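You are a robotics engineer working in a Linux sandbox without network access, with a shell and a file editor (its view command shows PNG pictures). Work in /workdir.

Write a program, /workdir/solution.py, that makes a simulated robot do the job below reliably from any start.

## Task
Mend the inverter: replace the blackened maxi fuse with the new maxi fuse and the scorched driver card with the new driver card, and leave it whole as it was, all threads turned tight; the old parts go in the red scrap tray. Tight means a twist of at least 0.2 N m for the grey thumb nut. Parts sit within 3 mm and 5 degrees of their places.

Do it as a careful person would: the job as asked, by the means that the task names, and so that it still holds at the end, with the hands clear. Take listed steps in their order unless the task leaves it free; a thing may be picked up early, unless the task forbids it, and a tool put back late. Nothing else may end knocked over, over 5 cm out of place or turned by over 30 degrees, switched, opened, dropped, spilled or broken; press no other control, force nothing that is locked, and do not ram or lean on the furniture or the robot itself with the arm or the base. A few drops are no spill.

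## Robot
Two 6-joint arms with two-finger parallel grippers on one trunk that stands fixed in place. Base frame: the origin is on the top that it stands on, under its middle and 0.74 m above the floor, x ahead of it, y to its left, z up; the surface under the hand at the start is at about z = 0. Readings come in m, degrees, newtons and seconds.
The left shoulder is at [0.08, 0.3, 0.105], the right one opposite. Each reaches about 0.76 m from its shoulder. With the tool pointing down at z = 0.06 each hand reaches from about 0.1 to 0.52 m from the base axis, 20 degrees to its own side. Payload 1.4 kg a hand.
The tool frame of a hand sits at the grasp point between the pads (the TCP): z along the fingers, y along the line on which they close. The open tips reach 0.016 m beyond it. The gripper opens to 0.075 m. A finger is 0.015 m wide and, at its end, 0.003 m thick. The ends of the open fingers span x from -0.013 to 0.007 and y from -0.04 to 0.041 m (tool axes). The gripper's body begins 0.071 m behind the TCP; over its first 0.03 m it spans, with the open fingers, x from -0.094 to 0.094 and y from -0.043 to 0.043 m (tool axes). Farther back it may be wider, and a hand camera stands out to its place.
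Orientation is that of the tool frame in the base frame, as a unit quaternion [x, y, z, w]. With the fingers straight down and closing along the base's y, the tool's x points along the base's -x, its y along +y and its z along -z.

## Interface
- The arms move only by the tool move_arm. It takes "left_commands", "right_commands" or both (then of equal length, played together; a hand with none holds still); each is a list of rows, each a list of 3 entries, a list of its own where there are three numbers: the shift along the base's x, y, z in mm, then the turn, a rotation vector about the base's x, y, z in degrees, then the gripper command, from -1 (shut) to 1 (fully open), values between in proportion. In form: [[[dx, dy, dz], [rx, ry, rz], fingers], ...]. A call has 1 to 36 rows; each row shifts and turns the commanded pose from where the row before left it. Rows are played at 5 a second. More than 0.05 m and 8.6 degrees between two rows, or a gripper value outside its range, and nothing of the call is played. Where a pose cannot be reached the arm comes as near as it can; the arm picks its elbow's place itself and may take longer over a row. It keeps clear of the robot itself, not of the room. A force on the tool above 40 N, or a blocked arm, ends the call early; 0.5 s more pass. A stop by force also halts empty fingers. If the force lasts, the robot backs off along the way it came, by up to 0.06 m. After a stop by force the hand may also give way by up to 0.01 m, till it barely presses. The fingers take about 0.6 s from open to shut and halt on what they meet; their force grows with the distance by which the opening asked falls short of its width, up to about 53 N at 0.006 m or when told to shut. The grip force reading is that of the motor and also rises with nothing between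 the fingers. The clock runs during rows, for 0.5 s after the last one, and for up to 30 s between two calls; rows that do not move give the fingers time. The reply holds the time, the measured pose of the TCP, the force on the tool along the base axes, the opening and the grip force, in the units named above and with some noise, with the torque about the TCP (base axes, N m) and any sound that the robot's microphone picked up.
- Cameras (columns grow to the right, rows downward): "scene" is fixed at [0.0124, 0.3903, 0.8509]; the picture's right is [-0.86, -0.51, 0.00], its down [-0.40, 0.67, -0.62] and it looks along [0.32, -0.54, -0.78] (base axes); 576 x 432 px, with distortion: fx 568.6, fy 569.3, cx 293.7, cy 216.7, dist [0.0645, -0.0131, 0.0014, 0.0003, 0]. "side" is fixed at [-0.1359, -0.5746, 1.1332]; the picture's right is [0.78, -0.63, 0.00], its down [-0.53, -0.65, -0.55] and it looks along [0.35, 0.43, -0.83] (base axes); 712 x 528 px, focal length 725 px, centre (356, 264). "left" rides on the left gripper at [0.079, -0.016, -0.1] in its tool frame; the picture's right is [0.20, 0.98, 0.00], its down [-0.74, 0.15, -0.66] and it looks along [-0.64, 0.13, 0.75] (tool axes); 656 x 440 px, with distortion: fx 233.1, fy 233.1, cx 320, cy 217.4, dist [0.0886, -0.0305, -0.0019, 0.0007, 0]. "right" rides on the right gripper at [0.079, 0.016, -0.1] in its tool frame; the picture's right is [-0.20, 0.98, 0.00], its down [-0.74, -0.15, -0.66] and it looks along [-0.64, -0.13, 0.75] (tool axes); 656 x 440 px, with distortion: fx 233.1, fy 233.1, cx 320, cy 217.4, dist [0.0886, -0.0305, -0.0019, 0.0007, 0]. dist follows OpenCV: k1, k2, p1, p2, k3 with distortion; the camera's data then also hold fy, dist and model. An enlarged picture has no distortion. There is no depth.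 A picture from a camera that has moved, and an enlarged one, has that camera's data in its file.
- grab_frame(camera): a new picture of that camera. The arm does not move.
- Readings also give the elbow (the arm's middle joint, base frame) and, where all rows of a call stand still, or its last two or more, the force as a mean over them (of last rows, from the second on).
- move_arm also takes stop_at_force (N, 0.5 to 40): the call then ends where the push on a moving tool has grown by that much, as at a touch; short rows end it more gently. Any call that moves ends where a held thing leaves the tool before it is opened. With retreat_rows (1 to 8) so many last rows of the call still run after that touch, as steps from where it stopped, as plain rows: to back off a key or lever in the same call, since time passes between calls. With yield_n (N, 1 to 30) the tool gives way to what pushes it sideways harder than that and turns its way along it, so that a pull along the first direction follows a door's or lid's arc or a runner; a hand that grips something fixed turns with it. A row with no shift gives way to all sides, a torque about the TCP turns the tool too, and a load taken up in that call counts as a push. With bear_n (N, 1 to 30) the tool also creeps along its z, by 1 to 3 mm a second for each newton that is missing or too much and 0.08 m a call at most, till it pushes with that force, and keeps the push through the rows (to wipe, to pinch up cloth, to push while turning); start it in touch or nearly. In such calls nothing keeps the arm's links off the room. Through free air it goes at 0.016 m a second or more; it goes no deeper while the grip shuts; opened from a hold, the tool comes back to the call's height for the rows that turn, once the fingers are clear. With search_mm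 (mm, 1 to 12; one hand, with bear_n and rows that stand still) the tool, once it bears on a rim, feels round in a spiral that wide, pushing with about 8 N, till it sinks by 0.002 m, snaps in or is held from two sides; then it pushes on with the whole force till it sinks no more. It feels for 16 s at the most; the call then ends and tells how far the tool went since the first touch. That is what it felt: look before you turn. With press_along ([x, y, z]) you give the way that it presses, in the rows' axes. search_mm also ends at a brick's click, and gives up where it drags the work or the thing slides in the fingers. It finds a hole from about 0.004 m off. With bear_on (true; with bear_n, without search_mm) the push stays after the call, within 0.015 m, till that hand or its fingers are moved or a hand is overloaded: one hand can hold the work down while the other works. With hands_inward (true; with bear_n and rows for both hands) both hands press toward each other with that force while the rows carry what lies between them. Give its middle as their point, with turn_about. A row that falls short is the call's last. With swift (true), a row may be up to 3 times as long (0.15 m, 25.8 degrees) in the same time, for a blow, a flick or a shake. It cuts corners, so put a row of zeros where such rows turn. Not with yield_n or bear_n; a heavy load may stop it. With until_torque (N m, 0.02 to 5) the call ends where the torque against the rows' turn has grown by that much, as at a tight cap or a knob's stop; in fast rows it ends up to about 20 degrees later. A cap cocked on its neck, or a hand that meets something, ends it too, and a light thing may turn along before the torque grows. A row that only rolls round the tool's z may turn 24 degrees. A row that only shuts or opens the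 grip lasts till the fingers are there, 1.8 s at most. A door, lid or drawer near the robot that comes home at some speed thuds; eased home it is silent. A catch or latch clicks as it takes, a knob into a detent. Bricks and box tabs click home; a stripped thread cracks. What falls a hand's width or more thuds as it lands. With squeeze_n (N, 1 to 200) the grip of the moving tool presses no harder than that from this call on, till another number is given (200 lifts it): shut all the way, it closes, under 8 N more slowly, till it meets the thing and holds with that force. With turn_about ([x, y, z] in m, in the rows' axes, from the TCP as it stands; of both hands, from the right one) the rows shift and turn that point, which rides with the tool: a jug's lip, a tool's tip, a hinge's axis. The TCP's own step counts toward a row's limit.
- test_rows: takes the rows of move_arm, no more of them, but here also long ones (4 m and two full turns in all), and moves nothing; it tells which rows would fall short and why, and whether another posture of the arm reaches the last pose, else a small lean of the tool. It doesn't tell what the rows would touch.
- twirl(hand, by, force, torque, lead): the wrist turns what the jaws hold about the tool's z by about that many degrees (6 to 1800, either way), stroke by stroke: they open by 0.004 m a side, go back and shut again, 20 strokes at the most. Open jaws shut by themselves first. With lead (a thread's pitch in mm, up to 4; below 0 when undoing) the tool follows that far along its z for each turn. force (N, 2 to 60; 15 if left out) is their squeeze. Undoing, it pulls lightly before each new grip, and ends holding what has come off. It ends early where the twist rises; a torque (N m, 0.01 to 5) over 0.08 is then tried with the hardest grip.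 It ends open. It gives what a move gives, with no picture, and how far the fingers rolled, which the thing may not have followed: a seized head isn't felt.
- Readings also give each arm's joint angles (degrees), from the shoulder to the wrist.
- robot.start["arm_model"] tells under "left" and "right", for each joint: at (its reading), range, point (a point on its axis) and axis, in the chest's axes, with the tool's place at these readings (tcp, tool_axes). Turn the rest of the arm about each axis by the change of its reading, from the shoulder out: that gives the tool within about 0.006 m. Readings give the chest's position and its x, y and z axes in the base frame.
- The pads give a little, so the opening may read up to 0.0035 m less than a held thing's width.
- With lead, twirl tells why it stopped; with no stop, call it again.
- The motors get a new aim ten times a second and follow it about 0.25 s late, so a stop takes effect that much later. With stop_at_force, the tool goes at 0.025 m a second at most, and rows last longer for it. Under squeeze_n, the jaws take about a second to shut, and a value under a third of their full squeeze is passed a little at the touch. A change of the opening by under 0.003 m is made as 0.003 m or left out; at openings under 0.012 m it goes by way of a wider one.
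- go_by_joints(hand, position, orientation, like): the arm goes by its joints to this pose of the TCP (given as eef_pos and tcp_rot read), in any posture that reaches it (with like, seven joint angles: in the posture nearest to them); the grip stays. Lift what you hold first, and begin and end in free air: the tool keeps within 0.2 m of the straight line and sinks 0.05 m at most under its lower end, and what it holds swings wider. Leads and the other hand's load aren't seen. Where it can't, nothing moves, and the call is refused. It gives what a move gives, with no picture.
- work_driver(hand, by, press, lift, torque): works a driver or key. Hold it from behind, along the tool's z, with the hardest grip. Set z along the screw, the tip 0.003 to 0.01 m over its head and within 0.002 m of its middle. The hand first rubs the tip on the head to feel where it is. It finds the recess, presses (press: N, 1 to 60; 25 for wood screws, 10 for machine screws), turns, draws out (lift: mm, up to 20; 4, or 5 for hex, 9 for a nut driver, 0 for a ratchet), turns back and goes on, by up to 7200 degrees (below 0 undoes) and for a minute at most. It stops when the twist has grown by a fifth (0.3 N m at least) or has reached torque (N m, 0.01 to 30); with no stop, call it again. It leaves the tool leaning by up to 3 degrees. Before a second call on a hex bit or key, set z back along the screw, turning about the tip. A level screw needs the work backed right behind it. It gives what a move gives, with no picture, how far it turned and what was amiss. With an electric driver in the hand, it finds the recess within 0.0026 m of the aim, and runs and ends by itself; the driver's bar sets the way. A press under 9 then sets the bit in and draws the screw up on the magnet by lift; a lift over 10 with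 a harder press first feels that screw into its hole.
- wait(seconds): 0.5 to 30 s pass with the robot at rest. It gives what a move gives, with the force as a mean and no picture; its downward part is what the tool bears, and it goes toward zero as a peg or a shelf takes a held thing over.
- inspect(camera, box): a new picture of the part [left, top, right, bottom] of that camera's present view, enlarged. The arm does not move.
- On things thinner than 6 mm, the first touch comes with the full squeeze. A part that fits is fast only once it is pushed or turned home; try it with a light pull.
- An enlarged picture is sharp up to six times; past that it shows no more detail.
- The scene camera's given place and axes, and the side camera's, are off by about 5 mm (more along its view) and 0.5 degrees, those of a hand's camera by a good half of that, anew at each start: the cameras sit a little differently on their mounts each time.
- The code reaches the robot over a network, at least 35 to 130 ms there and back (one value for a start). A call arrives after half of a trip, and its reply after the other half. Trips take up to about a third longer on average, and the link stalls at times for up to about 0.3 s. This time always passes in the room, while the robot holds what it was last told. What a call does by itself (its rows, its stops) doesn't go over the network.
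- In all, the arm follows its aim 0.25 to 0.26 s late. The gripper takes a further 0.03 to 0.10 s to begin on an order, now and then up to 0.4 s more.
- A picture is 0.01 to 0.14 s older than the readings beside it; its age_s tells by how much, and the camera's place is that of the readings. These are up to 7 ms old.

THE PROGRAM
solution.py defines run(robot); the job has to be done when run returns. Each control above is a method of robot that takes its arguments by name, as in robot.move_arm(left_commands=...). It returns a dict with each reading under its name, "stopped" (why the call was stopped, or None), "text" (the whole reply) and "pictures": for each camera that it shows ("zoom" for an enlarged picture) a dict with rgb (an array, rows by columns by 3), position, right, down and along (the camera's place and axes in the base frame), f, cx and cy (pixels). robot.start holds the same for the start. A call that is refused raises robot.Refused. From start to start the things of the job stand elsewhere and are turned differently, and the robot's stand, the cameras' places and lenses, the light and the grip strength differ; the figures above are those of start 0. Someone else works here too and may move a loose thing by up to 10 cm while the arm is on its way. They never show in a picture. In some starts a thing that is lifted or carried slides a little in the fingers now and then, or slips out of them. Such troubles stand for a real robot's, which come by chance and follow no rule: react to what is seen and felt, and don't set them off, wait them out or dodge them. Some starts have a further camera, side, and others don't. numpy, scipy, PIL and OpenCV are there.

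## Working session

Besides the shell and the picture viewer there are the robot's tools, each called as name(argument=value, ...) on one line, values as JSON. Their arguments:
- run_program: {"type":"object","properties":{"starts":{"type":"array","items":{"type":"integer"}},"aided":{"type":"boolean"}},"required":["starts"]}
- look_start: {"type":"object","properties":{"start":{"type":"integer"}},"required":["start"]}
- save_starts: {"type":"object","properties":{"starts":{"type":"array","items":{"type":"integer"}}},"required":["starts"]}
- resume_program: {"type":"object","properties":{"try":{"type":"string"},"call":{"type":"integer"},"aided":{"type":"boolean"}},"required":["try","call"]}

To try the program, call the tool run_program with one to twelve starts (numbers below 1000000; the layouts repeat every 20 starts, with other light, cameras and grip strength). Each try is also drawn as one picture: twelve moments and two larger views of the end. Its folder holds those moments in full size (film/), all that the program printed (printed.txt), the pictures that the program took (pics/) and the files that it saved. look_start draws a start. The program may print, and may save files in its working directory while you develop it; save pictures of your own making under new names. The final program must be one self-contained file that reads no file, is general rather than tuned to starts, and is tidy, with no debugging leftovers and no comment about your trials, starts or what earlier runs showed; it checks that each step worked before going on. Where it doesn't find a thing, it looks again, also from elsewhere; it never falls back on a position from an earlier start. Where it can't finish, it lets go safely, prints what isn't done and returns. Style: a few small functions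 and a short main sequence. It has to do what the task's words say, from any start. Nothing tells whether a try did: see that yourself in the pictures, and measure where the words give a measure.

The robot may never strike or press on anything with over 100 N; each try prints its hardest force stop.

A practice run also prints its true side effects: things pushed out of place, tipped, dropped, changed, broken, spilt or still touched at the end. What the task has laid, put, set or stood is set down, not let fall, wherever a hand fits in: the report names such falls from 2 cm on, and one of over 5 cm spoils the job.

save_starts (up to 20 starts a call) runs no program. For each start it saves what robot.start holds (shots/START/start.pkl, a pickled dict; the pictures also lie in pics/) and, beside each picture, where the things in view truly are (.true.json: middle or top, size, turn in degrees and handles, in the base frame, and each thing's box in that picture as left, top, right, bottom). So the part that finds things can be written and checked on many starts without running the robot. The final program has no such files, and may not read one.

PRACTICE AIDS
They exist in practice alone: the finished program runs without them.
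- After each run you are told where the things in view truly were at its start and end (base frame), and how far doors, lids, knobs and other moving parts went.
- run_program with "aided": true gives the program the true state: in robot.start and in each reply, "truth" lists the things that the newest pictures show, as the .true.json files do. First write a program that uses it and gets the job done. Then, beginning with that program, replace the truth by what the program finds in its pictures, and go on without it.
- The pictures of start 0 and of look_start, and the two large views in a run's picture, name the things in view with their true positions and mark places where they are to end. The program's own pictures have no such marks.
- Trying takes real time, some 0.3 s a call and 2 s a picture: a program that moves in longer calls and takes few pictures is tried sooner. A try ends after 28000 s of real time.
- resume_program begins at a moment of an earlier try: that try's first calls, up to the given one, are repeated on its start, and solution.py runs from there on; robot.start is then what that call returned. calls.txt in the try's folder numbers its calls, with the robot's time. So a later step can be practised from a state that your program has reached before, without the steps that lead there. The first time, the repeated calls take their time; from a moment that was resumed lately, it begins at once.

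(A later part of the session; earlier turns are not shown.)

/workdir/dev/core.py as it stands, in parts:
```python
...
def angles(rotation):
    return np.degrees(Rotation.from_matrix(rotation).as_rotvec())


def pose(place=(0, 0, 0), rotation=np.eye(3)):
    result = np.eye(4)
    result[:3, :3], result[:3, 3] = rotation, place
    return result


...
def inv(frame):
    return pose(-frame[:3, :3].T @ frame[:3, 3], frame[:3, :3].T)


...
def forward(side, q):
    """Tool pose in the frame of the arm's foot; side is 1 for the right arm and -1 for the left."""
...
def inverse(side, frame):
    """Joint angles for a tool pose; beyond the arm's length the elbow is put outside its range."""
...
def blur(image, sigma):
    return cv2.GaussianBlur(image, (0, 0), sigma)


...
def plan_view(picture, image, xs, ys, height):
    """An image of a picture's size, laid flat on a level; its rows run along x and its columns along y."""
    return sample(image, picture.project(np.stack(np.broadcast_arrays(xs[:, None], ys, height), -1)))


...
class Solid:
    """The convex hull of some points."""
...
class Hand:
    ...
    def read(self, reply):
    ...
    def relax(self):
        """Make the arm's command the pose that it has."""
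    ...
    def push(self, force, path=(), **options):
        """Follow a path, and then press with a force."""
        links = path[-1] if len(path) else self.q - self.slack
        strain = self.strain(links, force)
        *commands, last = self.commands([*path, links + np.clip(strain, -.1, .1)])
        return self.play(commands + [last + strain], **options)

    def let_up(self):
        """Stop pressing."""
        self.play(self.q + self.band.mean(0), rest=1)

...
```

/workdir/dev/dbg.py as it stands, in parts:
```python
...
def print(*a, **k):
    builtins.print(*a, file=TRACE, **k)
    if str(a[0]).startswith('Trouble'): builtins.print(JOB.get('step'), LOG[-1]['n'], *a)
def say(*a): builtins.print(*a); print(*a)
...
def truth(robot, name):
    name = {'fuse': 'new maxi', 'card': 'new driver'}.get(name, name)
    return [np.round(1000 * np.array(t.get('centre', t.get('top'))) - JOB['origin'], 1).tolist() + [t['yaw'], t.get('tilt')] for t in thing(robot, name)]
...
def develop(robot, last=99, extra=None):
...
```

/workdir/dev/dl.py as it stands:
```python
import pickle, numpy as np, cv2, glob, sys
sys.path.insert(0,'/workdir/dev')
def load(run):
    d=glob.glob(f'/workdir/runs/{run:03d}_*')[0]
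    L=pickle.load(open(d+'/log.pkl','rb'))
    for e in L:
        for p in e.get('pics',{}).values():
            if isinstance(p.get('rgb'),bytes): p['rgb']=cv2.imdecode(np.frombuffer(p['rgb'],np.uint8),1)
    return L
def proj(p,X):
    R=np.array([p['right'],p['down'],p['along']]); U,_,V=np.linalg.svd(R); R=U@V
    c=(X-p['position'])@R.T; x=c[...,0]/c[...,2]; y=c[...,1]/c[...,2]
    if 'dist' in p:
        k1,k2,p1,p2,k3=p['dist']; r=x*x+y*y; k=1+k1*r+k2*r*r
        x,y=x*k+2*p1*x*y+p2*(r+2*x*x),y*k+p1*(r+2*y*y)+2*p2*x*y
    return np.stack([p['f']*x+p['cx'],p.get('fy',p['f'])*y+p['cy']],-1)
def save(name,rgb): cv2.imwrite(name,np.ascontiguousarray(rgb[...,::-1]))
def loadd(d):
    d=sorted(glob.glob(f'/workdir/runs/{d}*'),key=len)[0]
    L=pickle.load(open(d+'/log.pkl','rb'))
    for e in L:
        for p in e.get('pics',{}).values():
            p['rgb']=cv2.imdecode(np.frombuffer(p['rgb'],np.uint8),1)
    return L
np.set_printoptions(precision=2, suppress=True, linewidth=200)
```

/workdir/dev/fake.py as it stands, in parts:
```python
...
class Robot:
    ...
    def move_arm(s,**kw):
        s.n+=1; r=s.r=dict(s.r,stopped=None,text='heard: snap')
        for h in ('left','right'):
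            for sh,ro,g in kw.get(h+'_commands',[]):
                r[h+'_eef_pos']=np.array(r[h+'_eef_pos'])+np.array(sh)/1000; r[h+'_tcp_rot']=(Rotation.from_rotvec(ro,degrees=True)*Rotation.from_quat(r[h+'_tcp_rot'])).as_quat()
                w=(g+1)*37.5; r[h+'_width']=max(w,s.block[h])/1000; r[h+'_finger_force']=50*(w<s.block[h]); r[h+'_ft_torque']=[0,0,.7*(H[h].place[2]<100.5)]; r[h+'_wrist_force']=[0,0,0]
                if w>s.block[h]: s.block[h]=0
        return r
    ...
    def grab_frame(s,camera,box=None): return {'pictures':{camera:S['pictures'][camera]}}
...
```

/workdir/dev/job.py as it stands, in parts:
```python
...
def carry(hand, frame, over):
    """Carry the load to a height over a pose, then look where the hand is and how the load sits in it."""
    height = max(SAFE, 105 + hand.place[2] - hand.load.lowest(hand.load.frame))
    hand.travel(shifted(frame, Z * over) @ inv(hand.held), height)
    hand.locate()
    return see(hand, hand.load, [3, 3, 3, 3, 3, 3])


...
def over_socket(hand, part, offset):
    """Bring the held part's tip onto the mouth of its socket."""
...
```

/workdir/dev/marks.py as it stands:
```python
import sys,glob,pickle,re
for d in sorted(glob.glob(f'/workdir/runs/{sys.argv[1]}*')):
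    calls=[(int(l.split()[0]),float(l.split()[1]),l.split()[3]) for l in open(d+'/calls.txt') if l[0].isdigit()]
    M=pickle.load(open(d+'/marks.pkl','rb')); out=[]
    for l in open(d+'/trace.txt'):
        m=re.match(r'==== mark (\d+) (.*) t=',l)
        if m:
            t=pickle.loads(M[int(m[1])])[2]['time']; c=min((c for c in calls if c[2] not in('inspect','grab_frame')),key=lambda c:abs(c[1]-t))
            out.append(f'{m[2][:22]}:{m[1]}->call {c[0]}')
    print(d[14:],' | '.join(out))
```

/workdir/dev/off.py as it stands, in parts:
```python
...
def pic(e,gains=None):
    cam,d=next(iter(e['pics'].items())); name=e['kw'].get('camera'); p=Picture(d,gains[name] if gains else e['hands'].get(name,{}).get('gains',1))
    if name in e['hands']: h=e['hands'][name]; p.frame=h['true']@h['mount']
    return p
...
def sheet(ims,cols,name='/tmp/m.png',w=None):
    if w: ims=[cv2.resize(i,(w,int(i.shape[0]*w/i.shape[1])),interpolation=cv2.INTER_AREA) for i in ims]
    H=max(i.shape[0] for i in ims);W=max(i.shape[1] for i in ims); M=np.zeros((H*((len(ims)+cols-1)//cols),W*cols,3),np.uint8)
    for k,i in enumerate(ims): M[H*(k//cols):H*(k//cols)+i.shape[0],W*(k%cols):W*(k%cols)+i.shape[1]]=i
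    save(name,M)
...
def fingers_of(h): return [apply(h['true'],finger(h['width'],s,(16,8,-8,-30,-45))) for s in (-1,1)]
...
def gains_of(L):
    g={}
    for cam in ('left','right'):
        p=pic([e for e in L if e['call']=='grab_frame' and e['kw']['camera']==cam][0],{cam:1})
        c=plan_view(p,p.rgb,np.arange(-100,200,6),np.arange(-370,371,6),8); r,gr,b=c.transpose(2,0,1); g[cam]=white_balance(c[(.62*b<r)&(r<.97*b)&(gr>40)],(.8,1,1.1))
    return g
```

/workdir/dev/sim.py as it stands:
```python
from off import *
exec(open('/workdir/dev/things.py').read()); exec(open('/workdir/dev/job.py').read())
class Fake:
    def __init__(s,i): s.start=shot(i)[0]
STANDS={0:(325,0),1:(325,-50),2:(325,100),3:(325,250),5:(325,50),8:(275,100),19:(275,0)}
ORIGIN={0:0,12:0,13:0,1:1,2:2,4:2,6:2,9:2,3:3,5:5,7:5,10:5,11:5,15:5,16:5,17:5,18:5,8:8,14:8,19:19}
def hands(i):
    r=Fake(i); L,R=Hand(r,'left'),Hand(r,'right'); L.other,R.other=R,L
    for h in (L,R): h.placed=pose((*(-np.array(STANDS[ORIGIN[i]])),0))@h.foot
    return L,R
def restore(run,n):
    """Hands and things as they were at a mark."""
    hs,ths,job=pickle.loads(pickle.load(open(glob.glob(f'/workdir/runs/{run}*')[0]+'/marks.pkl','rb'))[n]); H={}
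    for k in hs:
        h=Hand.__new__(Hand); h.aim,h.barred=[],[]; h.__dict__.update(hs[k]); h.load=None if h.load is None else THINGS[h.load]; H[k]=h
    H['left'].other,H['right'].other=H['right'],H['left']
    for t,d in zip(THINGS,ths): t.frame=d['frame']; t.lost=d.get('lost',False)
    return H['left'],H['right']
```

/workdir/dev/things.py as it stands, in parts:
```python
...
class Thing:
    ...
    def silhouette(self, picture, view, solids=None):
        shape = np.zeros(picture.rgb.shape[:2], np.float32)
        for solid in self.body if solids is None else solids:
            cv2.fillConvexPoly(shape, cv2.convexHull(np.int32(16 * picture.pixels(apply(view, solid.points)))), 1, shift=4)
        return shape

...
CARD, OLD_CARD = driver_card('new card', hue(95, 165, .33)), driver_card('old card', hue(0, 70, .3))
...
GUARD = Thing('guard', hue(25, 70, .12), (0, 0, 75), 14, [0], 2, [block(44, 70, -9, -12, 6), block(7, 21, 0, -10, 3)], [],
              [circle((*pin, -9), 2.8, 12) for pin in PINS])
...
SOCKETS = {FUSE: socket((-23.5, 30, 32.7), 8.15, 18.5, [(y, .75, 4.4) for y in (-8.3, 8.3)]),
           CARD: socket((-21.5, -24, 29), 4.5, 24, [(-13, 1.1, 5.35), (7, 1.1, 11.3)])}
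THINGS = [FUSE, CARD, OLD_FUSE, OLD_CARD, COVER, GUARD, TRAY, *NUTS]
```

```bash
cd /workdir && export PYTHONPATH=$PYTHONPATH:/workdir/dev && python3 dev/marks.py 030_start40 | grep -i "plug\|step 1[12]"; cat > dev/e15.py <<'E'
def probe(robot, L, R):
    hand, part = L, L.load
    carry(hand, part.seat, 30)
    for x, y, width in ((0, 1, 4), (2, 1, 4), (-2, 1, 4), (0, 4, 4), (0, -2, 4), (2, 3, 6), (-2, -1, 6), (1.5, -1.5, 3)):
        over_socket(hand, part, (x, y, 0))
        say('before', (x, y, width), truth(robot, part.name[4:]), hand.place)
        t = robot.last['time']
        hand.read(robot.move_arm(left_commands=[[[0, 0, 0], [0, 0, 0], hand.grip]] * 2, bear_n=9, search_mm=width, press_along=[0, 0, -1]))
        robot.grab_frame(camera='left')
        say('after', truth(robot, part.name[4:]), hand.place, hand.force, '%.1f s' % (hand.reply['time'] - t), hand.reply['stopped'], [l for l in hand.reply['text'].split('\n') if not l.startswith(('time', 'left_', 'right_', 'chest'))])
        hand.relax()
        if 'snap' in hand.reply['text']: break
        hand.push(3 * Z); hand.let_up()
def run(robot): develop(robot, 0, probe)
E
./mk.sh dev/core.py dev/things.py dev/job.py dev/dbg.py dev/e15.py; cat mk.sh
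```

```text
030_start40 step 0 find the board:0->call 3 | step 1 look round:26->call 24 | step 2 take a nut off:46->call 44 | step 3 take a nut off:126->call 126 | step 4 take a nut off:197->call 197 | step 5 take a nut off:276->call 276 | step 6 take the cover :367->call 367 | step 7 take the guard :392->call 392 | step 8 scrap the old f:415->call 415 | discard:454->call 454 | step 9 fit the new fus:470->call 468 | hand_over:498->call 498 | plug:525->call 525 | step 10 scrap the old :545->call 545 | discard:573->call 573 | step 11 fit the new ca:588->call 586 | hand_over:619->call 619 | plug:642->call 642 | step 12 put the guard :738->call 738 | step 13 put the cover :778->call 778 | step 14 screw a nut on:817->call 817 | start_thread:827->call 827 | tighten:845->call 845 | step 15 screw a nut on:937->call 937 | start_thread:951->call 951 | tighten:973->call 973 | step 16 screw a nut on:1047->call 1047 | start_thread:1058->call 1058 | tighten:1076->call 1076 | step 17 screw a nut on:1147->call 1147 | start_thread:1157->call 1157 | tighten:1176->call 1176 | end:1264->call 1264
#!/bin/bash
# usage: mk.sh files... -> solution.py
cd /workdir; : > solution.py
for f in "$@"; do sed '/^if __name__==/,$d' $f >> solution.py; done
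```

resume_program(try="030_start40", call=642, aided=true)

```text
start 40: the program ran to its end; ended at 1213 s after 130 calls; force stops 0; side effects: inv card is still touched; picture: runs/031_start40/film.png
truly, at the start (base frame, m): inverter guard middle [0.325, 0.0, 0.069], turned -90.0 degrees; inverter cover middle [0.325, 0.0, 0.067], turned -90.0 degrees; new maxi fuse middle [0.237, -0.144, 0.013], turned -103.0 degrees; new driver card middle [0.181, -0.296, 0.007], turned 58.0 degrees; grey thumb nut middle [0.274, 0.086, 0.088], turned -90.0 degrees; grey thumb nut middle [0.376, 0.086, 0.088], turned -90.0 degrees; grey thumb nut middle [0.273, -0.086, 0.088], turned -90.0 degrees; grey thumb nut middle [0.376, -0.086, 0.088], turned -90.0 degrees; inv scrap top [0.395, -0.187, 0.012], turned 138.0 degrees; red scrap tray middle [0.395, -0.187, 0.021], turned 138.0 degrees; inverter chassis middle [0.325, 0.006, 0.048], turned -90.0 degrees; repair kit board middle [0.375, 0.0, 0.011], turned -90.0 degrees; inverter leaflet middle [0.646, -0.037, 0.133], turned -91.0 degrees
truly, at the end (base frame, m): inverter guard middle [0.462, 0.245, 0.022], turned -90.0 degrees; inverter cover middle [0.308, 0.247, 0.045], turned -90.0 degrees; new maxi fuse middle [0.301, 0.031, 0.04], turned -90.0 degrees; new driver card middle [0.302, -0.024, 0.043], turned -90.0 degrees; grey thumb nut middle [0.441, 0.084, 0.017], turned -110.0 degrees; grey thumb nut middle [0.444, 0.027, 0.017], turned -142.0 degrees; grey thumb nut middle [0.444, -0.086, 0.017], turned -150.0 degrees; grey thumb nut middle [0.442, -0.031, 0.017], turned -105.0 degrees; blackened maxi fuse middle [0.416, -0.219, 0.017], turned 3.0 degrees; scorched driver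 card middle [0.374, -0.18, 0.016], turned -175.0 degrees; inverter chassis middle [0.325, 0.007, 0.049], turned -90.0 degrees; repair kit board middle [0.375, 0.0, 0.011], turned -90.0 degrees; red scrap tray middle [0.395, -0.187, 0.021], turned 138.0 degrees; inverter leaflet middle [0.646, -0.037, 0.133], turned -91.0 degrees
2 (left hand): it sank and bears again, or is held from two sides; the commanded pose is now the measured one ["left joints allow a turn about the tool's z of: [80.0, -160.0]", 'the left tool went since the first touch: [0.0001, -0.0002, -0.0057]', 'heard: snap', 'stopped in row 2 (left hand): it sank and bears again, or is held from two sides; the commanded pose is now the measured one']
before (2, 1, 4) [[-22.0, -24.0, 43.0, -90.0, 1]] [-21.6 -19.2  69.3]
after [[-22.0, -24.0, 41.0, -90.0, 1]] [-22.3 -20.   65.3] [ 2.  -2.2 12.4] 18.2 s None ["left joints allow a turn about the tool's z of: [80.0, -160.0]", 'the left tool went since the first touch: [0.0001, -0.0003, -0.001]']
before (-2, 1, 4) [[-23.0, -24.0, 43.0, -90.0, 0]] [-23.  -18.2  69.6]
after [[-22.0, -24.0, 42.0, -89.0, 0]] [-23.  -19.8  67.7] [ 4.  -1.5 13. ] 18.2 s None ["left joints allow a turn about the tool's z of: [80.0, -160.0]", 'the left tool went since the first touch: [0.0002, -0.0004, -0.0005]']
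before (0, 4, 4) [[-22.0, -24.0, 41.0, -90.0, 1]] [-21.3 -17.9  67.7]
after [[-22.0, -24.0, 41.0, -90.0, 1]] [-21.9 -19.4  65.7] [ 4.  -2.  11.3] 18.0 s None ["left joints allow a turn about the tool's z of: [80.0, -160.0]", 'the left tool went since the first touch: [0.0002, -0.0004, -0.0009]']
before (0, -2, 4) [[-23.0, -23.0, 44.0, -90.0, 2]] [-22.9 -19.4  70.6]
after [[-23.0, -24.0, 43.0, -90.0, 2]] [-22.9 -21.1  69.4] [2.7 1.3 3.6] 17.0 s None ["left joints allow a turn about the tool's z of: [80.0, -160.0]", 'the left tool went since the first touch: [0.0002, -0.0006, -0.0009]']
before (2, 3, 6) [[-23.0, -22.0, 44.0, -91.0, 2]] [-21.  -17.   70.6]
after [[-24.0, -23.0, 43.0, -91.0, 1]] [-23.1 -17.8  68.7] [ 4.1 -4.4  5.5] 17.6 s None ["left joints allow a turn about the tool's z of: [80.0, -160.0]", 'the left tool went since the first touch: [-0.001, -0.0004, -0.0008]']
before (-2, -1, 6) [[-24.0, -23.0, 44.0, -91.0, 1]] [-24.3 -18.6  70.6]
after [[-24.0, -23.0, 43.0, -90.0, 1]] [-26.5 -19.8  69.3] [ 6.4 -2.6  4.1] 17.3 s None ["left joints allow a turn about the tool's z of: [80.0, -160.0]", 'the left tool went since the first touch: [-0.0011, -0.0004, -0.0006]']
before (1.5, -1.5, 3) [[-23.0, -23.0, 44.0, -91.0, 2]] [-22.5 -19.   70.9]
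after [[-23.0, -23.0, 43.0, -90.0, 1]] [-22.9 -19.1  69. ] [-4.   3.7 -1.3] 17.3 s None ["left joints allow a turn about the tool's z of: [80.0, -160.0]", 'the left tool went since the first touch: [-0.0002, -0.0001, -0.0005]']
done 772 1213.4 cpu 4
```

```bash
cd /workdir && head -4 runs/031_start40/printed.txt | cut -c1-260; sed -i 's/for x, y, width in .*/for x, y, width in ((2.5, 3, 5), (-2, 4, 5), (2, -2, 5), (-2, -2, 5), (0, 5, 6), (3, 1, 6)):/; s/bear_n=9/bear_n=4/; s/        hand.relax()/        snapped = "snap" in hand.reply["text"]; hand.relax()/; s/if .snap. in hand.reply\[.text.\]: break/if snapped: break/; s/, \[l for l in hand.reply.*/, [l for l in hand.reply["text"].split("\\n") if "went" in l or "heard" in l])/' dev/e15.py; ./mk.sh dev/core.py dev/things.py dev/job.py dev/dbg.py dev/e15.py; cat dev/e15.py
```

```text
resumed 030_start40/marks.pkl 642 miss 0.19 time 956.9 956.9
before (0, 1, 4) [[-21.0, -23.0, 49.0, -90.0, 1]] [-21.8 -18.4  74.7]
after [[-22.0, -24.0, 41.0, -90.0, 1]] [-23.3 -19.7  66.2] [0.4 0.5 0.4] 9.2 s stopped in row 2 (left hand): it sank and bears again, or is held from two sides; the commanded pose is now the measured one ["left joints allow a turn about the tool's z of: [80.0,
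before (2, 1, 4) [[-22.0, -24.0, 43.0, -90.0, 1]] [-21.6 -19.2  69.3]
def probe(robot, L, R):
    hand, part = L, L.load
    carry(hand, part.seat, 30)
    for x, y, width in ((2.5, 3, 5), (-2, 4, 5), (2, -2, 5), (-2, -2, 5), (0, 5, 6), (3, 1, 6)):
        over_socket(hand, part, (x, y, 0))
        say('before', (x, y, width), truth(robot, part.name[4:]), hand.place)
        t = robot.last['time']
        hand.read(robot.move_arm(left_commands=[[[0, 0, 0], [0, 0, 0], hand.grip]] * 2, bear_n=4, search_mm=width, press_along=[0, 0, -1]))
        robot.grab_frame(camera='left')
        say('after', truth(robot, part.name[4:]), hand.place, hand.force, '%.1f s' % (hand.reply['time'] - t), hand.reply['stopped'], [l for l in hand.reply["text"].split("\n") if "went" in l or "heard" in l])
        snapped = "snap" in hand.reply["text"]; hand.relax()
        if snapped: break
        hand.push(3 * Z); hand.let_up()
def run(robot): develop(robot, 0, probe)
```

resume_program(try="030_start40", call=642, aided=true)

```text
start 40: the program ran to its end; ended at 1149 s after 93 calls; force stops 0; side effects: inv card is still touched; picture: runs/032_start40/film.png
truly, at the start (base frame, m): inverter guard middle [0.325, 0.0, 0.069], turned -90.0 degrees; inverter cover middle [0.325, 0.0, 0.067], turned -90.0 degrees; new maxi fuse middle [0.237, -0.144, 0.013], turned -103.0 degrees; new driver card middle [0.181, -0.296, 0.007], turned 58.0 degrees; grey thumb nut middle [0.274, 0.086, 0.088], turned -90.0 degrees; grey thumb nut middle [0.376, 0.086, 0.088], turned -90.0 degrees; grey thumb nut middle [0.273, -0.086, 0.088], turned -90.0 degrees; grey thumb nut middle [0.376, -0.086, 0.088], turned -90.0 degrees; inv scrap top [0.395, -0.187, 0.012],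 turned 138.0 degrees; red scrap tray middle [0.395, -0.187, 0.021], turned 138.0 degrees; inverter chassis middle [0.325, 0.006, 0.048], turned -90.0 degrees; repair kit board middle [0.375, 0.0, 0.011], turned -90.0 degrees; inverter leaflet middle [0.646, -0.037, 0.133], turned -91.0 degrees
truly, at the end (base frame, m): inverter guard middle [0.462, 0.245, 0.022], turned -90.0 degrees; inverter cover middle [0.308, 0.247, 0.045], turned -90.0 degrees; new maxi fuse middle [0.301, 0.029, 0.038], turned -90.0 degrees; new driver card middle [0.32, -0.027, 0.049], turned -90.0 degrees; grey thumb nut middle [0.441, 0.084, 0.017], turned -110.0 degrees; grey thumb nut middle [0.444, 0.027, 0.017], turned -142.0 degrees; grey thumb nut middle [0.444, -0.086, 0.017], turned -150.0 degrees; grey thumb nut middle [0.442, -0.031, 0.017], turned -105.0 degrees; blackened maxi fuse middle [0.416, -0.219, 0.017], turned 3.0 degrees; scorched driver card middle [0.374, -0.18, 0.016], turned -175.0 degrees; inv scrap top [0.395, -0.187, 0.012], turned 138.0 degrees; inverter chassis middle [0.325, 0.006, 0.048], turned -90.0 degrees; repair kit board middle [0.375, 0.0, 0.011], turned -90.0 degrees; red scrap tray middle [0.395, -0.187, 0.021], turned 138.0 degrees; inverter leaflet middle [0.646, -0.037, 0.133], turned -91.0 degrees
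resumed 031_start40/marks.pkl 647 miss 0.00 time 956.9 956.9
before (2.5, 3, 5) [[-18.0, -21.0, 49.0, -90.0, 0]] [-18.5 -16.3  74.1]
after [[-18.0, -21.0, 49.0, -90.0, 2]] [-17.4 -15.3  73.4] [-7.3  5.   5.7] 16.8 s None ['the left tool went since the first touch: [0.0007, 0.0008, 0.0002]']
before (-2, 4, 5) [[-22.0, -23.0, 49.0, -90.0, 1]] [-22.9 -18.6  75. ]
after [[-23.0, -24.0, 44.0, -90.0, 2]] [-25.  -19.5  69.3] [ 5.  -4.   8.1] 17.6 s None ['the left tool went since the first touch: [-0.0011, -0.0004, -0.0031]']
before (2, -2, 5) [[-19.0, -28.0, 49.0, -89.0, 1]] [-19.2 -23.4  74.6]
after [[-18.0, -29.0, 49.0, -89.0, 1]] [-19.4 -25.9  73.6] [-2.5  6.9  8.9] 17.4 s None ['the left tool went since the first touch: [0.0012, -0.0008, -0.0001]']
before (-2, -2, 5) [[-24.0, -28.0, 49.0, -89.0, 0]] [-24.1 -23.3  74.7]
after [[-23.0, -28.0, 49.0, -90.0, 1]] [-25.  -26.1  73.5] [-3.5  7.7  8.6] 17.5 s None ['the left tool went since the first touch: [0.0014, -0.0007, -0.0001]']
before (0, 5, 6) [[-21.0, -18.0, 50.0, -90.0, 0]] [-21.3 -13.4  75.6]
after [[-21.0, -19.0, 49.0, -90.0, 1]] [-20.9 -15.6  73.9] [-1.2  4.7 10.4] 17.4 s None ['the left tool went since the first touch: [0.0007, -0.0011, 0.0003]']
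before (3, 1, 6) [[-18.0, -22.0, 49.0, -89.0, 0]] [-18.2 -17.1  74.7]
after [[-9.0, -22.0, 39.0, -89.0, 2]] [-10.7 -16.5  64.5] [0.4 0.5 1.2] 16.8 s stopped in row 2 (left hand): it sank and bears again, or is held from two sides; the commanded pose is now the measured one ['the left tool went since the first touch: [0.0084, 0.0003, -0.0098]']
done 740 1148.6 cpu 3
```

```bash
cd /workdir && export PYTHONPATH=$PYTHONPATH:/workdir/dev && python3 - <<'E'
import pickle,numpy as np
np.set_printoptions(precision=2,suppress=True,linewidth=220,floatmode='fixed',sign=' ')
L=pickle.load(open(f'runs/030_start41/log.pkl','rb')); side='left'
for i,e in enumerate(L):
    if (686<=e['n']<=696 or 729<=e['n']<=739) and e['call']=='move_arm':
        h=L[i+1]['hands'][side]; h0=e['hands'][side]
        print(e['n'],'lead0',(h0['command']-h0['q'])[:5],'dq',(h['q']-h0['q'])[:5],'lag',(h0['command']-h['q'])[:5],'band',h0['band'][:,:3].T.ravel())
E
```

```text
686 lead0 [-0.90 -1.64  3.87 -4.17 -1.11] dq [-0.69 -0.23  3.23 -3.40 -0.60] lag [-0.21 -1.42  0.64 -0.77 -0.52] band [-0.40  0.37 -0.74  0.80 -0.75  0.67]
688 lead0 [ 1.07 -1.29 -1.04 -0.82  1.07] dq [ 0.78  0.01 -0.15 -0.05  0.44] lag [ 0.29 -1.31 -0.90 -0.77  0.62] band [-0.40  0.37 -0.74  0.80 -0.74  0.67]
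689 lead0 [-0.73 -1.97 -1.06 -1.02  0.65] dq [-0.34 -0.10 -0.45 -0.04  0.34] lag [-0.39 -1.87 -0.61 -0.98  0.31] band [-0.40  0.29 -1.41  0.80 -0.90  0.67]
690 lead0 [ 0.29 -2.19  0.46 -0.98  0.31] dq [ 0.27 -0.55 -0.05 -0.26 -0.03] lag [ 0.02 -1.64  0.51 -0.72  0.34] band [-0.39  0.29 -1.87  0.80 -0.61  0.67]
691 lead0 [ 0.12 -0.69  0.97 -0.72  0.31] dq [-0.03 -0.04  0.55 -0.27  0.08] lag [ 0.15 -0.65  0.42 -0.45  0.22] band [-0.39  0.02 -1.64  0.80 -0.61  0.51]
692 lead0 [ 0.31 -1.71  0.60 -0.45  0.22] dq [ 0.04  0.13 -0.33  0.32 -0.04] lag [ 0.27 -1.84  0.93 -0.77  0.26] band [-0.39  0.15 -1.64 -0.40 -0.61  0.42]
693 lead0 [ 0.38 -1.84  1.24 -0.77  0.26] dq [ 0.09 -0.52  1.11 -0.49 -0.00] lag [ 0.29 -1.32  0.13 -0.28  0.27] band [-0.39  0.27 -1.84 -0.40 -0.61  0.93]
694 lead0 [ 0.29 -0.10 -1.07 -0.28  0.27] dq [-0.02 -0.01  0.11 -0.09 -0.00] lag [ 0.31 -0.09 -1.18 -0.19  0.27] band [-0.39  0.29 -1.83 -0.38 -0.61  0.13]
695 lead0 [-0.76  0.61  0.71 -1.98 -1.12] dq [-0.45  0.11  0.01 -1.26 -0.52] lag [-0.31  0.49  0.70 -0.72 -0.59] band [-0.39  0.29 -1.83  0.01 -1.18  0.13]
696 lead0 [ 0.43  1.92  1.39  1.33 -0.68] dq [ 0.35  0.50  0.55  0.31 -0.16] lag [ 0.08  1.42  0.84  1.03 -0.52] band [-0.39  0.29 -1.82  0.02 -1.17  0.13]
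729 lead0 [-0.92  2.39 -4.48  3.51 -1.21] dq [-0.73  0.80 -2.41  2.18 -0.79] lag [-0.19  1.59 -2.07  1.33 -0.42] band [-0.15  0.49 -1.95  0.82 -0.53  1.62]
731 lead0 [-0.26  1.05 -1.19  0.52 -0.42] dq [-0.00  0.03 -0.14  0.14  0.11] lag [-0.25  1.02 -1.05  0.38 -0.53] band [-0.15  0.49 -1.91  0.82 -0.54  1.59]
732 lead0 [-0.45  1.31 -1.70  0.38 -0.53] dq [-0.18  0.06 -0.27 -0.02 -0.08] lag [-0.27  1.25 -1.43  0.40 -0.44] band [-0.35  0.49 -1.91  1.02 -1.05  1.59]
733 lead0 [ 0.81  1.48 -1.82  0.40 -0.44] dq [ 0.41  0.02 -0.17 -0.02  0.10] lag [ 0.40  1.46 -1.65  0.42 -0.54] band [-0.27  0.49 -1.91  1.25 -1.43  1.58]
734 lead0 [ 0.40  1.77 -1.87  0.42 -0.54] dq [ 0.08  0.25 -0.34  0.06 -0.11] lag [ 0.32  1.53 -1.54  0.36 -0.43] band [-0.27  0.40 -1.90  1.56 -1.65  1.58]
735 lead0 [-0.57  1.53  0.06  0.36 -0.43] dq [-0.37  0.36  0.17 -0.01 -0.05] lag [-0.20  1.17 -0.12  0.36 -0.38] band [-0.27  0.40 -1.90  1.53 -1.54  1.58]
736 lead0 [-0.26 -2.35 -0.12  0.36 -0.38] dq [-0.02 -1.12 -0.35  0.28  0.03] lag [-0.24 -1.23  0.23  0.09 -0.40] band [-0.20  0.40 -1.89  1.52 -1.53 -0.12]
737 lead0 [ 0.43  2.70 -1.97  0.90  0.89] dq [ 0.25  1.53 -0.78  0.22  0.33] lag [ 0.19  1.17 -1.19  0.68  0.56] band [-0.34  0.40 -1.23  1.52 -1.52 -0.11]
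738 lead0 [ 0.33 -1.66  1.91 -2.53  0.65] dq [ 0.14 -0.18  1.34 -1.87  0.20] lag [ 0.20 -1.48  0.57 -0.66  0.44] band [-0.34  0.19 -1.22  1.17 -1.19 -0.10]
739 lead0 [ 0.26  1.99  1.16  1.39 -0.60] dq [ 0.09  0.22  0.20 -0.13 -0.28] lag [ 0.17  1.78  0.97  1.52 -0.32] band [-0.34  0.19 -1.22  1.16 -1.18 -0.08]
```

```bash
cd /workdir && export PYTHONPATH=$PYTHONPATH:/workdir/dev && python3 - <<'E'
import pickle,numpy as np
np.set_printoptions(precision=2,suppress=True,linewidth=220,floatmode='fixed',sign=' ')
for run in ('030_start41','030_start46','030_start56','030_start51','030_start53'):
  L=pickle.load(open(f'runs/{run}/log.pkl','rb'))
  for side in ('left','right'):
    rows=[]
    for i,e in enumerate(L[:-1]):
        if e['call']=='move_arm' and side+'_commands' in e['kw'] and len(e['kw'][side+'_commands'])==3 and side in e['hands']:
            h=L[i+1]['hands'][side]; h0=e['hands'][side]
            rows.append(np.r_[h0['command']-h0['q'],h['q']-h0['q'],h0['command']-h['q'],h['true'][2,3]])
    r=np.array(rows); lead,dq,lag=r[:,:6],r[:,6:12],r[:,12:18]
    print(run[-2:],side,len(r),'against',((lead*dq<0)&(abs(dq)>.15)).mean(0),'lag sd',np.array([np.std(lag[dq[:,j]>.15,j]) for j in range(5)]),'up',np.array([np.median(lag[dq[:,j]>.15,j]) for j in range(5)]),'down',np.array([np.median(lag[dq[:,j]<-.15,j]) for j in range(5)]))
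L=pickle.load(open(f'runs/030_start41/log.pkl','rb')); side='left'
for i,e in enumerate(L):
    if 686<=e['n']<=696: print(e['n'],e['call'],e.get('time'),e.get('left_joint angles'),e.get('left_eef_pos'),[ (np.round(r[0],1).tolist()) for r in e['kw'].get('left_commands',[])][:2])
E
```

```text
41 left 516 against [ 0.02  0.02  0.07  0.11  0.06  0.03] lag sd [ 0.40  1.83  1.67  1.32  0.85] up [ 0.71  1.10  0.56  0.02  0.28] down [ 0.16 -0.93 -1.03 -0.75 -0.61]
41 right 205 against [ 0.00  0.00  0.00  0.04  0.01  0.03] lag sd [ 0.15  0.32  0.23  0.61  0.46] up [ 0.31  0.69  0.71  0.34  0.36] down [-0.40 -1.06 -1.02 -0.95 -0.58]
46 left 422 against [ 0.01  0.01  0.03  0.09  0.00  0.01] lag sd [ 0.22  0.92  1.88  1.06  0.27] up [ 0.49  1.14  0.78  0.15  0.71] down [-0.31 -0.90 -0.99 -0.39 -0.51]
46 right 32 against [ 0.00  0.00  0.00  0.03  0.06  0.03] lag sd [ 0.19  0.33  0.44  0.88  0.84] up [ 0.23  0.80  1.18  0.70 -0.14] down [-0.50 -0.88 -0.77 -0.59 -0.47]
56 left 857 against [ 0.04  0.03  0.04  0.11  0.04  0.02] lag sd [ 0.20  2.44  1.85  0.91  0.52] up [ 0.34  1.66  1.06  0.36  0.36] down [-0.17 -1.09 -0.87 -0.53 -0.55]
56 right 71 against [ 0.00  0.00  0.01  0.04  0.03  0.01] lag sd [ 0.28  0.31  0.48  0.35  0.65] up [ 0.36  0.80  0.49  0.25  0.54] down [-0.42 -0.76 -0.79 -0.48 -0.71]
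51 left 238 against [ 0.00  0.01  0.03  0.08  0.02  0.01] lag sd [ 0.18  1.08  0.90  0.76  0.40] up [ 0.43  0.71  1.11  0.00  0.52] down [-0.40 -1.34 -0.76 -0.74 -0.43]
51 right 165 against [ 0.00  0.02  0.02  0.06  0.02  0.01] lag sd [ 0.19  0.82  0.37  0.55  0.59] up [ 0.36  0.93  0.73  0.29  0.56] down [-0.29 -1.00 -0.75 -0.83 -0.79]
53 left 251 against [ 0.00  0.01  0.06  0.08  0.01  0.02] lag sd [ 0.17  1.74  4.33  3.47  0.52] up [ 0.45  0.85  1.31 -0.11  0.50] down [-0.14 -1.31 -0.41 -0.99 -0.51]
53 right 172 against [ 0.00  0.01  0.03  0.08  0.02  0.01] lag sd [ 0.26  0.24  0.66  0.58  0.28] up [ 0.71  0.87  0.58  0.09  0.57] down [-0.40 -0.99 -1.00 -0.56 -0.38]
686 move_arm 1018.6 [57.1, 34.6, 0.0, 68.0, 63.1, 80.5, -31.3] [0.2979, -0.0769, 0.0839] [[7.0, 5.0, -10.6], [1.8, -0.8, -3.5]]
687 inspect None None None []
688 move_arm 1020.0 [57.9, 34.6, 0.0, 67.9, 62.9, 81.0, -30.5] [0.2937, -0.0801, 0.0845] [[-2.4, -8.7, 7.3], [0, 0, 0]]
689 move_arm 1021.1 [57.5, 34.5, 0.0, 67.4, 62.9, 81.2, -30.6] [0.2979, -0.0799, 0.0874] [[8.5, 2.9, 6.0], [0, 0, 0]]
690 move_arm 1022.3 [57.8, 34.0, 0.0, 67.3, 62.7, 81.3, -30.6] [0.2969, -0.0823, 0.0919] [[-6.8, 0.6, -3.0], [0, 0, 0]]
691 move_arm 1023.5 [57.7, 34.0, 0.0, 67.8, 62.5, 81.2, -30.6] [0.2966, -0.0811, 0.0896] [[-1.8, 1.2, -9.4], [0, 0, 0]]
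692 move_arm 1024.7 [57.8, 33.9, 0.0, 67.7, 62.6, 81.2, -30.6] [0.2963, -0.0813, 0.0901] [[-1.3, -0.1, 7.0], [0, 0, 0]]
693 move_arm 1025.9 [57.9, 33.6, 0.0, 68.6, 62.3, 81.2, -30.6] [0.2944, -0.0797, 0.0888] [[-1.4, 0.6, -1.5], [0, 0, 0]]
694 move_arm 1027.0 [57.9, 33.6, 0.0, 68.7, 62.2, 81.2, -30.6] [0.2945, -0.0796, 0.0884] [[2.4, -4.0, -3.1], [0, 0, 0]]
695 move_arm 1028.8 [57.4, 33.6, 0.0, 68.8, 60.9, 80.7, -30.6] [0.2991, -0.083, 0.0882] [[-0.6, 1.5, -8.9], [3.0, 1.3, -1.5]]
696 move_arm 1030.0 [57.8, 34.1, 0.0, 69.3, 61.2, 80.6, -30.6] [0.2944, -0.0815, 0.0816] [[-12.0, 7.4, -14.7], [0, 0, 0]]
```

```bash
cd /workdir && export PYTHONPATH=$PYTHONPATH:/workdir/dev && python3 - <<'E'
from sim import *
np.set_printoptions(precision=3,suppress=True,linewidth=220,floatmode='fixed',sign=' ')
for run in ('030_start41','030_start51'):
  L=pickle.load(open(f'runs/{run}/log.pkl','rb'))
  for side,s in (('left',-1),('right',1)):
    D=[];P=[];A=[]
    for i,e in enumerate(L[:-1]):
        if e['call']=='move_arm' and side in e['hands']:
            foot=pose((60,-300*s,105)); T=inv(foot)@pose(1000*np.array(e[side+'_eef_pos']),Rotation.from_quat(e[side+'_tcp_rot']).as_matrix())
            j=np.array(e[side+'_joint angles'])[[0,1,3,4,5,6]]; q=inverse(s,T); D.append(q-j); F=forward(s,j); P.append(F[:3,3]-T[:3,3]); A.append(angles(F[:3,:3]@T[:3,:3].T))
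    D,P,A=map(np.array,(D,P,A)); print(run[-2:],side,'dq',D.mean(0),D.std(0),'pos',P.mean(0),P.std(0),'ang',A.std(0))
  # idle hand noise
  side='right'; ee=[e for e in L if e['call']=='move_arm' and 'right_commands' not in e['kw'] and 60<e['n']<130]
  print('idle',np.std([e['right_eef_pos'] for e in ee],0)*1000,np.std([e['right_tcp_rot'] for e in ee],0)*115,np.std([e['right_joint angles'] for e in ee],0),ee[3]['right_tcp_rot'])
E
```

```text
41 left dq [-0.006  0.011 -0.041  0.040 -0.007 -0.005] [ 0.050  0.068  0.091  0.080  0.060  0.064] pos [-0.003 -0.012 -0.143] [ 0.215  0.217  0.236] ang [ 0.059  0.069  0.059]
41 right dq [ 0.002  0.012 -0.038  0.033  0.001 -0.010] [ 0.045  0.057  0.054  0.056  0.059  0.062] pos [-0.010  0.037 -0.127] [ 0.170  0.182  0.186] ang [ 0.057  0.060  0.057]
idle [ 0.411  0.315  0.321] [ 0.111  0.082  0.085  0.028] [ 0.065  0.120  0.000  0.162  0.069  0.048  0.076] [0.558, 0.823, -0.081, 0.072]
51 left dq [ 0.006  0.006 -0.046  0.038  0.000  0.006] [ 0.041  0.058  0.072  0.069  0.056  0.062] pos [-0.034  0.030 -0.171] [ 0.208  0.194  0.223] ang [ 0.056  0.063  0.061]
51 right dq [ 0.007  0.001 -0.020  0.029  0.003 -0.002] [ 0.043  0.059  0.073  0.066  0.057  0.068] pos [ 0.025 -0.028 -0.083] [ 0.185  0.194  0.223] ang [ 0.055  0.061  0.065]
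idle [ 0.334  0.125  0.194] [ 0.053  0.000  0.083  0.046] [ 0.037  0.113  0.000  0.139  0.078  0.046  0.049] [0.219, 0.972, -0.012, 0.079]
```

```bash
cd /workdir && export PYTHONPATH=$PYTHONPATH:/workdir/dev && cat dev/off.py | head -40; cat > /tmp/cs.py <<'E'
from sim import *
import sys
np.set_printoptions(precision=2,suppress=True,linewidth=220)
ALL=THINGS+list(SOCKETS.values())
for d in sorted(glob.glob('/workdir/runs/030*')+glob.glob('/workdir/runs/029*')):
    run=d.split('/')[-1]; L=loadd(run); g=gains_of(L) if 'gains' not in L[5]['hands']['left'] else None
    out={'guard':[],'head':[],'pcb':[],'leaf':[]}
    for e in L:
        if 'seen' not in e: continue
        th=ALL[e['seen'][0]]
        if th not in (GUARD,CARD,SOCKETS[CARD]) or (e['seen'][3]<.45 and th is not GUARD): continue
        p=pic(e,g); p.frame=e['seen'][2]; view=inv(p.frame)@e['seen'][1]; h=e['hands'][e['kw']['camera']]
        fing=cv2.dilate(th.silhouette(p,inv(p.frame),[Solid(f) for f in fingers_of(h)]),np.ones((25,25)))
        hsv=cv2.cvtColor(blur(p.rgb,.7),cv2.COLOR_RGB2HSV)
        def take(m): 
            v=hsv[(cv2.erode(m,np.ones((5,5)))>0)&(fing==0)]; return v[::7]
        if th is GUARD and e['seen'][3]>.12: out['guard'].append(take(th.silhouette(p,view)))
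        if th is CARD:
            a=th.silhouette(p,view,th.body[:1]); out['head'].append(take(a)); out['leaf'].append(take(th.silhouette(p,view,th.body[1:])*(1-a)))
        if th is SOCKETS[CARD]:
            v=hsv[(hsv[...,0]>90)&(hsv[...,0]<190)&(hsv[...,1]>.3)&(hsv[...,2]>30)][::17]; out['pcb'].append(v)
    print(run[-2:],*[f"{k} H{np.percentile(np.vstack(v)[:,0],(10,50,90)).round().astype(int)} S{np.percentile(np.vstack(v)[:,1],(10,50))}" for k,v in out.items() if v and k!='leaf'], 'leafH',np.percentile(np.vstack(out['leaf'])[:,0],(25,50,75)).round() if out['leaf'] else '')
E
python3 /tmp/cs.py
```

```text
import sys; sys.path.insert(0,'/workdir/dev')
from core import *
from dl import loadd, save
import pickle, json, glob
def shot(i):
    s=pickle.load(open(f'/workdir/shots/{i}/start.pkl','rb'))
    th={}
    for f in glob.glob(f'/workdir/shots/{i}/pics/*.true.json'):
        for t in json.load(open(f))['things']: th.setdefault(t['name'],t)
    return s,th
def pic(e,gains=None):
    cam,d=next(iter(e['pics'].items())); name=e['kw'].get('camera'); p=Picture(d,gains[name] if gains else e['hands'].get(name,{}).get('gains',1))
    if name in e['hands']: h=e['hands'][name]; p.frame=h['true']@h['mount']
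    return p
def draw(p,pts,col=(0,255,0),im=None,k=1):
    im=cv2.resize(p.rgb.astype(np.uint8),None,fx=k,fy=k,interpolation=cv2.INTER_CUBIC) if im is None else im
    for x,y in (p.project(pts)+.5)*k-.5:
        if abs(x)<5000 and abs(y)<5000: cv2.circle(im,(int(round(x*16)),int(round(y*16))),12,col,-1,cv2.LINE_AA,4)
    return im
def sheet(ims,cols,name='/tmp/m.png',w=None):
    if w: ims=[cv2.resize(i,(w,int(i.shape[0]*w/i.shape[1])),interpolation=cv2.INTER_AREA) for i in ims]
    H=max(i.shape[0] for i in ims);W=max(i.shape[1] for i in ims); M=np.zeros((H*((len(ims)+cols-1)//cols),W*cols,3),np.uint8)
    for k,i in enumerate(ims): M[H*(k//cols):H*(k//cols)+i.shape[0],W*(k%cols):W*(k%cols)+i.shape[1]]=i
    save(name,M)
def overlay(th,p,frame,fingers=(),k=1,col=(0,255,255),im=None):
    ok=th.visible(apply(inv(frame),p.frame[:3,3]),[Solid(apply(inv(frame),f)) for f in fingers])
    return draw(p,apply(frame,th.wires[ok,:3]),col,im,k)
def fingers_of(h): return [apply(h['true'],finger(h['width'],s,(16,8,-8,-30,-45))) for s in (-1,1)]
def crop(im,p,pt,half,k=1):
    c=(p.project(pt)*k).astype(int); im=np.pad(im,((half,half),(half,half),(0,0))); c=np.clip(c,0,p.size*k); return im[c[1]:c[1]+2*half,c[0]:c[0]+2*half].copy()
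def gains_of(L):
    g={}
    for cam in ('left','right'):
        p=pic([e for e in L if e['call']=='grab_frame' and e['kw']['camera']==cam][0],{cam:1})
        c=plan_view(p,p.rgb,np.arange(-100,200,6),np.arange(-370,371,6),8); r,gr,b=c.transpose(2,0,1); g[cam]=white_balance(c[(.62*b<r)&(r<.97*b)&(gr>40)],(.8,1,1.1))
    return g
40 guard H[41 43 45] S[0.19 0.21] head H[115 123 126] S[0.41 0.57] pcb H[133 142 145] S[0.51 0.61] leafH [133. 137. 139.]
41 head H[125 126 138] S[0.57 0.59] leafH [142. 143. 143.]
42 guard H[39 41 44] S[0.2  0.21] head H[118 125 129] S[0.45 0.6 ] pcb H[129 143 146] S[0.5  0.65] leafH [111. 139. 143.]
43 guard H[40 41 43] S[0.2  0.21] head H[124 126 136] S[0.5 0.6] leafH [139. 141. 142.]
44 leafH 
48 head H[123 126 127] S[0.51 0.58] leafH [143. 143. 143.]
49 head H[124 127 135] S[0.49 0.62] leafH [139. 141. 142.]
50 guard H[44 46 50] S[0.16 0.19] head H[118 125 127] S[0.3  0.58] pcb H[132 143 145] S[0.49 0.62] leafH [131. 141. 143.]
40 guard H[41 43 45] S[0.19 0.21] head H[118 123 126] S[0.46 0.58] pcb H[133 142 145] S[0.51 0.61] leafH [130. 136. 138.]
41 guard H[41 42 44] S[0.2  0.21] head H[119 126 128] S[0.42 0.59] pcb H[138 144 145] S[0.51 0.62] leafH [136. 141. 143.]
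44 guard H[45 48 69] S[0.13 0.18] head H[117 124 126] S[0.22 0.59] pcb H[129 142 144] S[0.5 0.6] leafH [118. 139. 141.]
45 guard H[74 78 82] S[0.11 0.12] head H[126 127 141] S[0.52 0.61] leafH [144. 145. 145.]
46 guard H[42 44 46] S[0.19 0.2 ] head H[112 122 125] S[0.25 0.57] pcb H[132 140 142] S[0.5 0.6] leafH [108. 131. 141.]
47 guard H[40 41 43] S[0.2  0.21] head H[119 125 131] S[0.44 0.59] leafH [119. 141. 143.]
51 guard H[45 49 64] S[0.12 0.17] head H[120 125 129] S[0.43 0.59] pcb H[132 143 145] S[0.49 0.62] leafH [126. 137. 143.]
52 guard H[43 44 45] S[0.18 0.19] head H[123 127 134] S[0.29 0.58] pcb H[135 144 147] S[0.51 0.62] leafH [133. 139. 145.]
53 guard H[39 40 42] S[0.22 0.23] head H[116 123 125] S[0.29 0.56] pcb H[125 141 144] S[0.53 0.64] leafH [135. 138. 141.]
54 guard H[39 41 43] S[0.2  0.21] head H[121 126 133] S[0.43 0.59] pcb H[132 144 146] S[0.51 0.61] leafH [134. 142. 144.]
55 guard H[39 41 43] S[0.21 0.22] head H[117 124 127] S[0.42 0.58] pcb H[127 142 144] S[0.51 0.62] leafH [112. 138. 143.]
56 guard H[43 45 47] S[0.18 0.19] head H[122 127 131] S[0.25 0.59] pcb H[138 145 147] S[0.52 0.63] leafH [127. 136. 141.]
```

```bash
cd /workdir && export PYTHONPATH=$PYTHONPATH:/workdir/dev && python3 - <<'E'
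from sim import *
np.set_printoptions(precision=2,suppress=True,linewidth=220)
ims=[]
for n in (40,44,45,46,51,53,56):
    L=loadd(f'030_start{n}'); s=f'{n}'
    for cam in ('left','right'):
        es=[e for e in L if e['call']=='grab_frame' and e['kw']['camera']==cam]
        t=[]
        for e in es[1::max(1,len(es)//6)][:6]:
            p=pic(e); c=plan_view(p,p.rgb,np.arange(-100,200,6),np.arange(-370,371,6),8); r,gr,b=c.transpose(2,0,1); m=(.5*b<r)&(r<.97*b)&(gr>40)
            t.append(np.median((c[m]+1)/(c[m][:,1:2]+1),0)[[0,2]])
        print(n,cam,es[-1]['hands'][cam]['gains'],*t)
        if n in (45,44,51) and cam=='left': ims+=[pic(es[0]).rgb.astype(np.uint8),pic(es[3]).rgb.clip(0,255).astype(np.uint8),pic(es[15]).rgb.clip(0,255).astype(np.uint8)]
sheet(ims,3,w=400)
E
```

```text
40 left [0.95 1.   1.06] [0.8 1.1] [0.8 1.1] [0.81 1.09] [0.8 1.1] [0.81 1.08] [0.81 1.09]
40 right [0.96 1.   1.05] [0.8 1.1] [0.8 1.1] [0.8 1.1] [0.8  1.09] [0.8 1.1] [0.84 1.08]
44 left [0.94 1.   1.06] [0.8 1.1] [0.81 1.09] [0.81 1.09] [0.81 1.08] [0.83 1.08] [0.81 1.09]
44 right [0.87 1.   1.11] [0.8 1.1] [0.8 1.1] [0.81 1.1 ] [0.81 1.09] [0.8  1.09] [0.81 1.09]
45 left [0.98 1.   0.97] [0.71 1.15] [0.71 1.14] [0.71 1.15] [0.72 1.14] [0.72 1.14] [0.83 1.07]
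45 right [1.06 1.   0.95] [0.79 1.11] [0.79 1.11] [0.79 1.11] [0.78 1.1 ] [0.79 1.1 ] [0.78 1.1 ]
46 left [0.88 1.   1.1 ] [0.8 1.1] [0.8  1.09] [0.8  1.09] [0.8  1.09] [0.81 1.09] [0.82 1.08]
46 right [0.95 1.   1.05] [0.8 1.1] [0.8 1.1] [0.8 1.1] [0.81 1.09] [0.8 1.1] [0.81 1.09]
51 left [0.97 1.   1.06] [0.8 1.1] [0.8 1.1] [0.81 1.08] [0.81 1.09] [0.82 1.09] [0.86 1.08]
51 right [0.93 1.   1.07] [0.8 1.1] [0.8 1.1] [0.8 1.1] [0.8  1.09] [0.8 1.1] [0.83 1.08]
53 left [0.97 1.   1.  ] [0.8 1.1] [0.8 1.1] [0.8 1.1] [0.8 1.1] [0.81 1.09] [0.8 1.1]
53 right [1.   1.   0.98] [0.8 1.1] [0.81 1.1 ] [0.8 1.1] [0.81 1.09] [0.8  1.09] [0.81 1.09]
56 left [0.99 1.   0.95] [0.8 1.1] [0.8 1.1] [0.81 1.09] [0.81 1.09] [0.8 1.1] [0.81 1.09]
56 right [1.01 1.   0.99] [0.8 1.1] [0.8 1.1] [0.81 1.1 ] [0.81 1.1 ] [0.81 1.09] [0.81 1.1 ]
```

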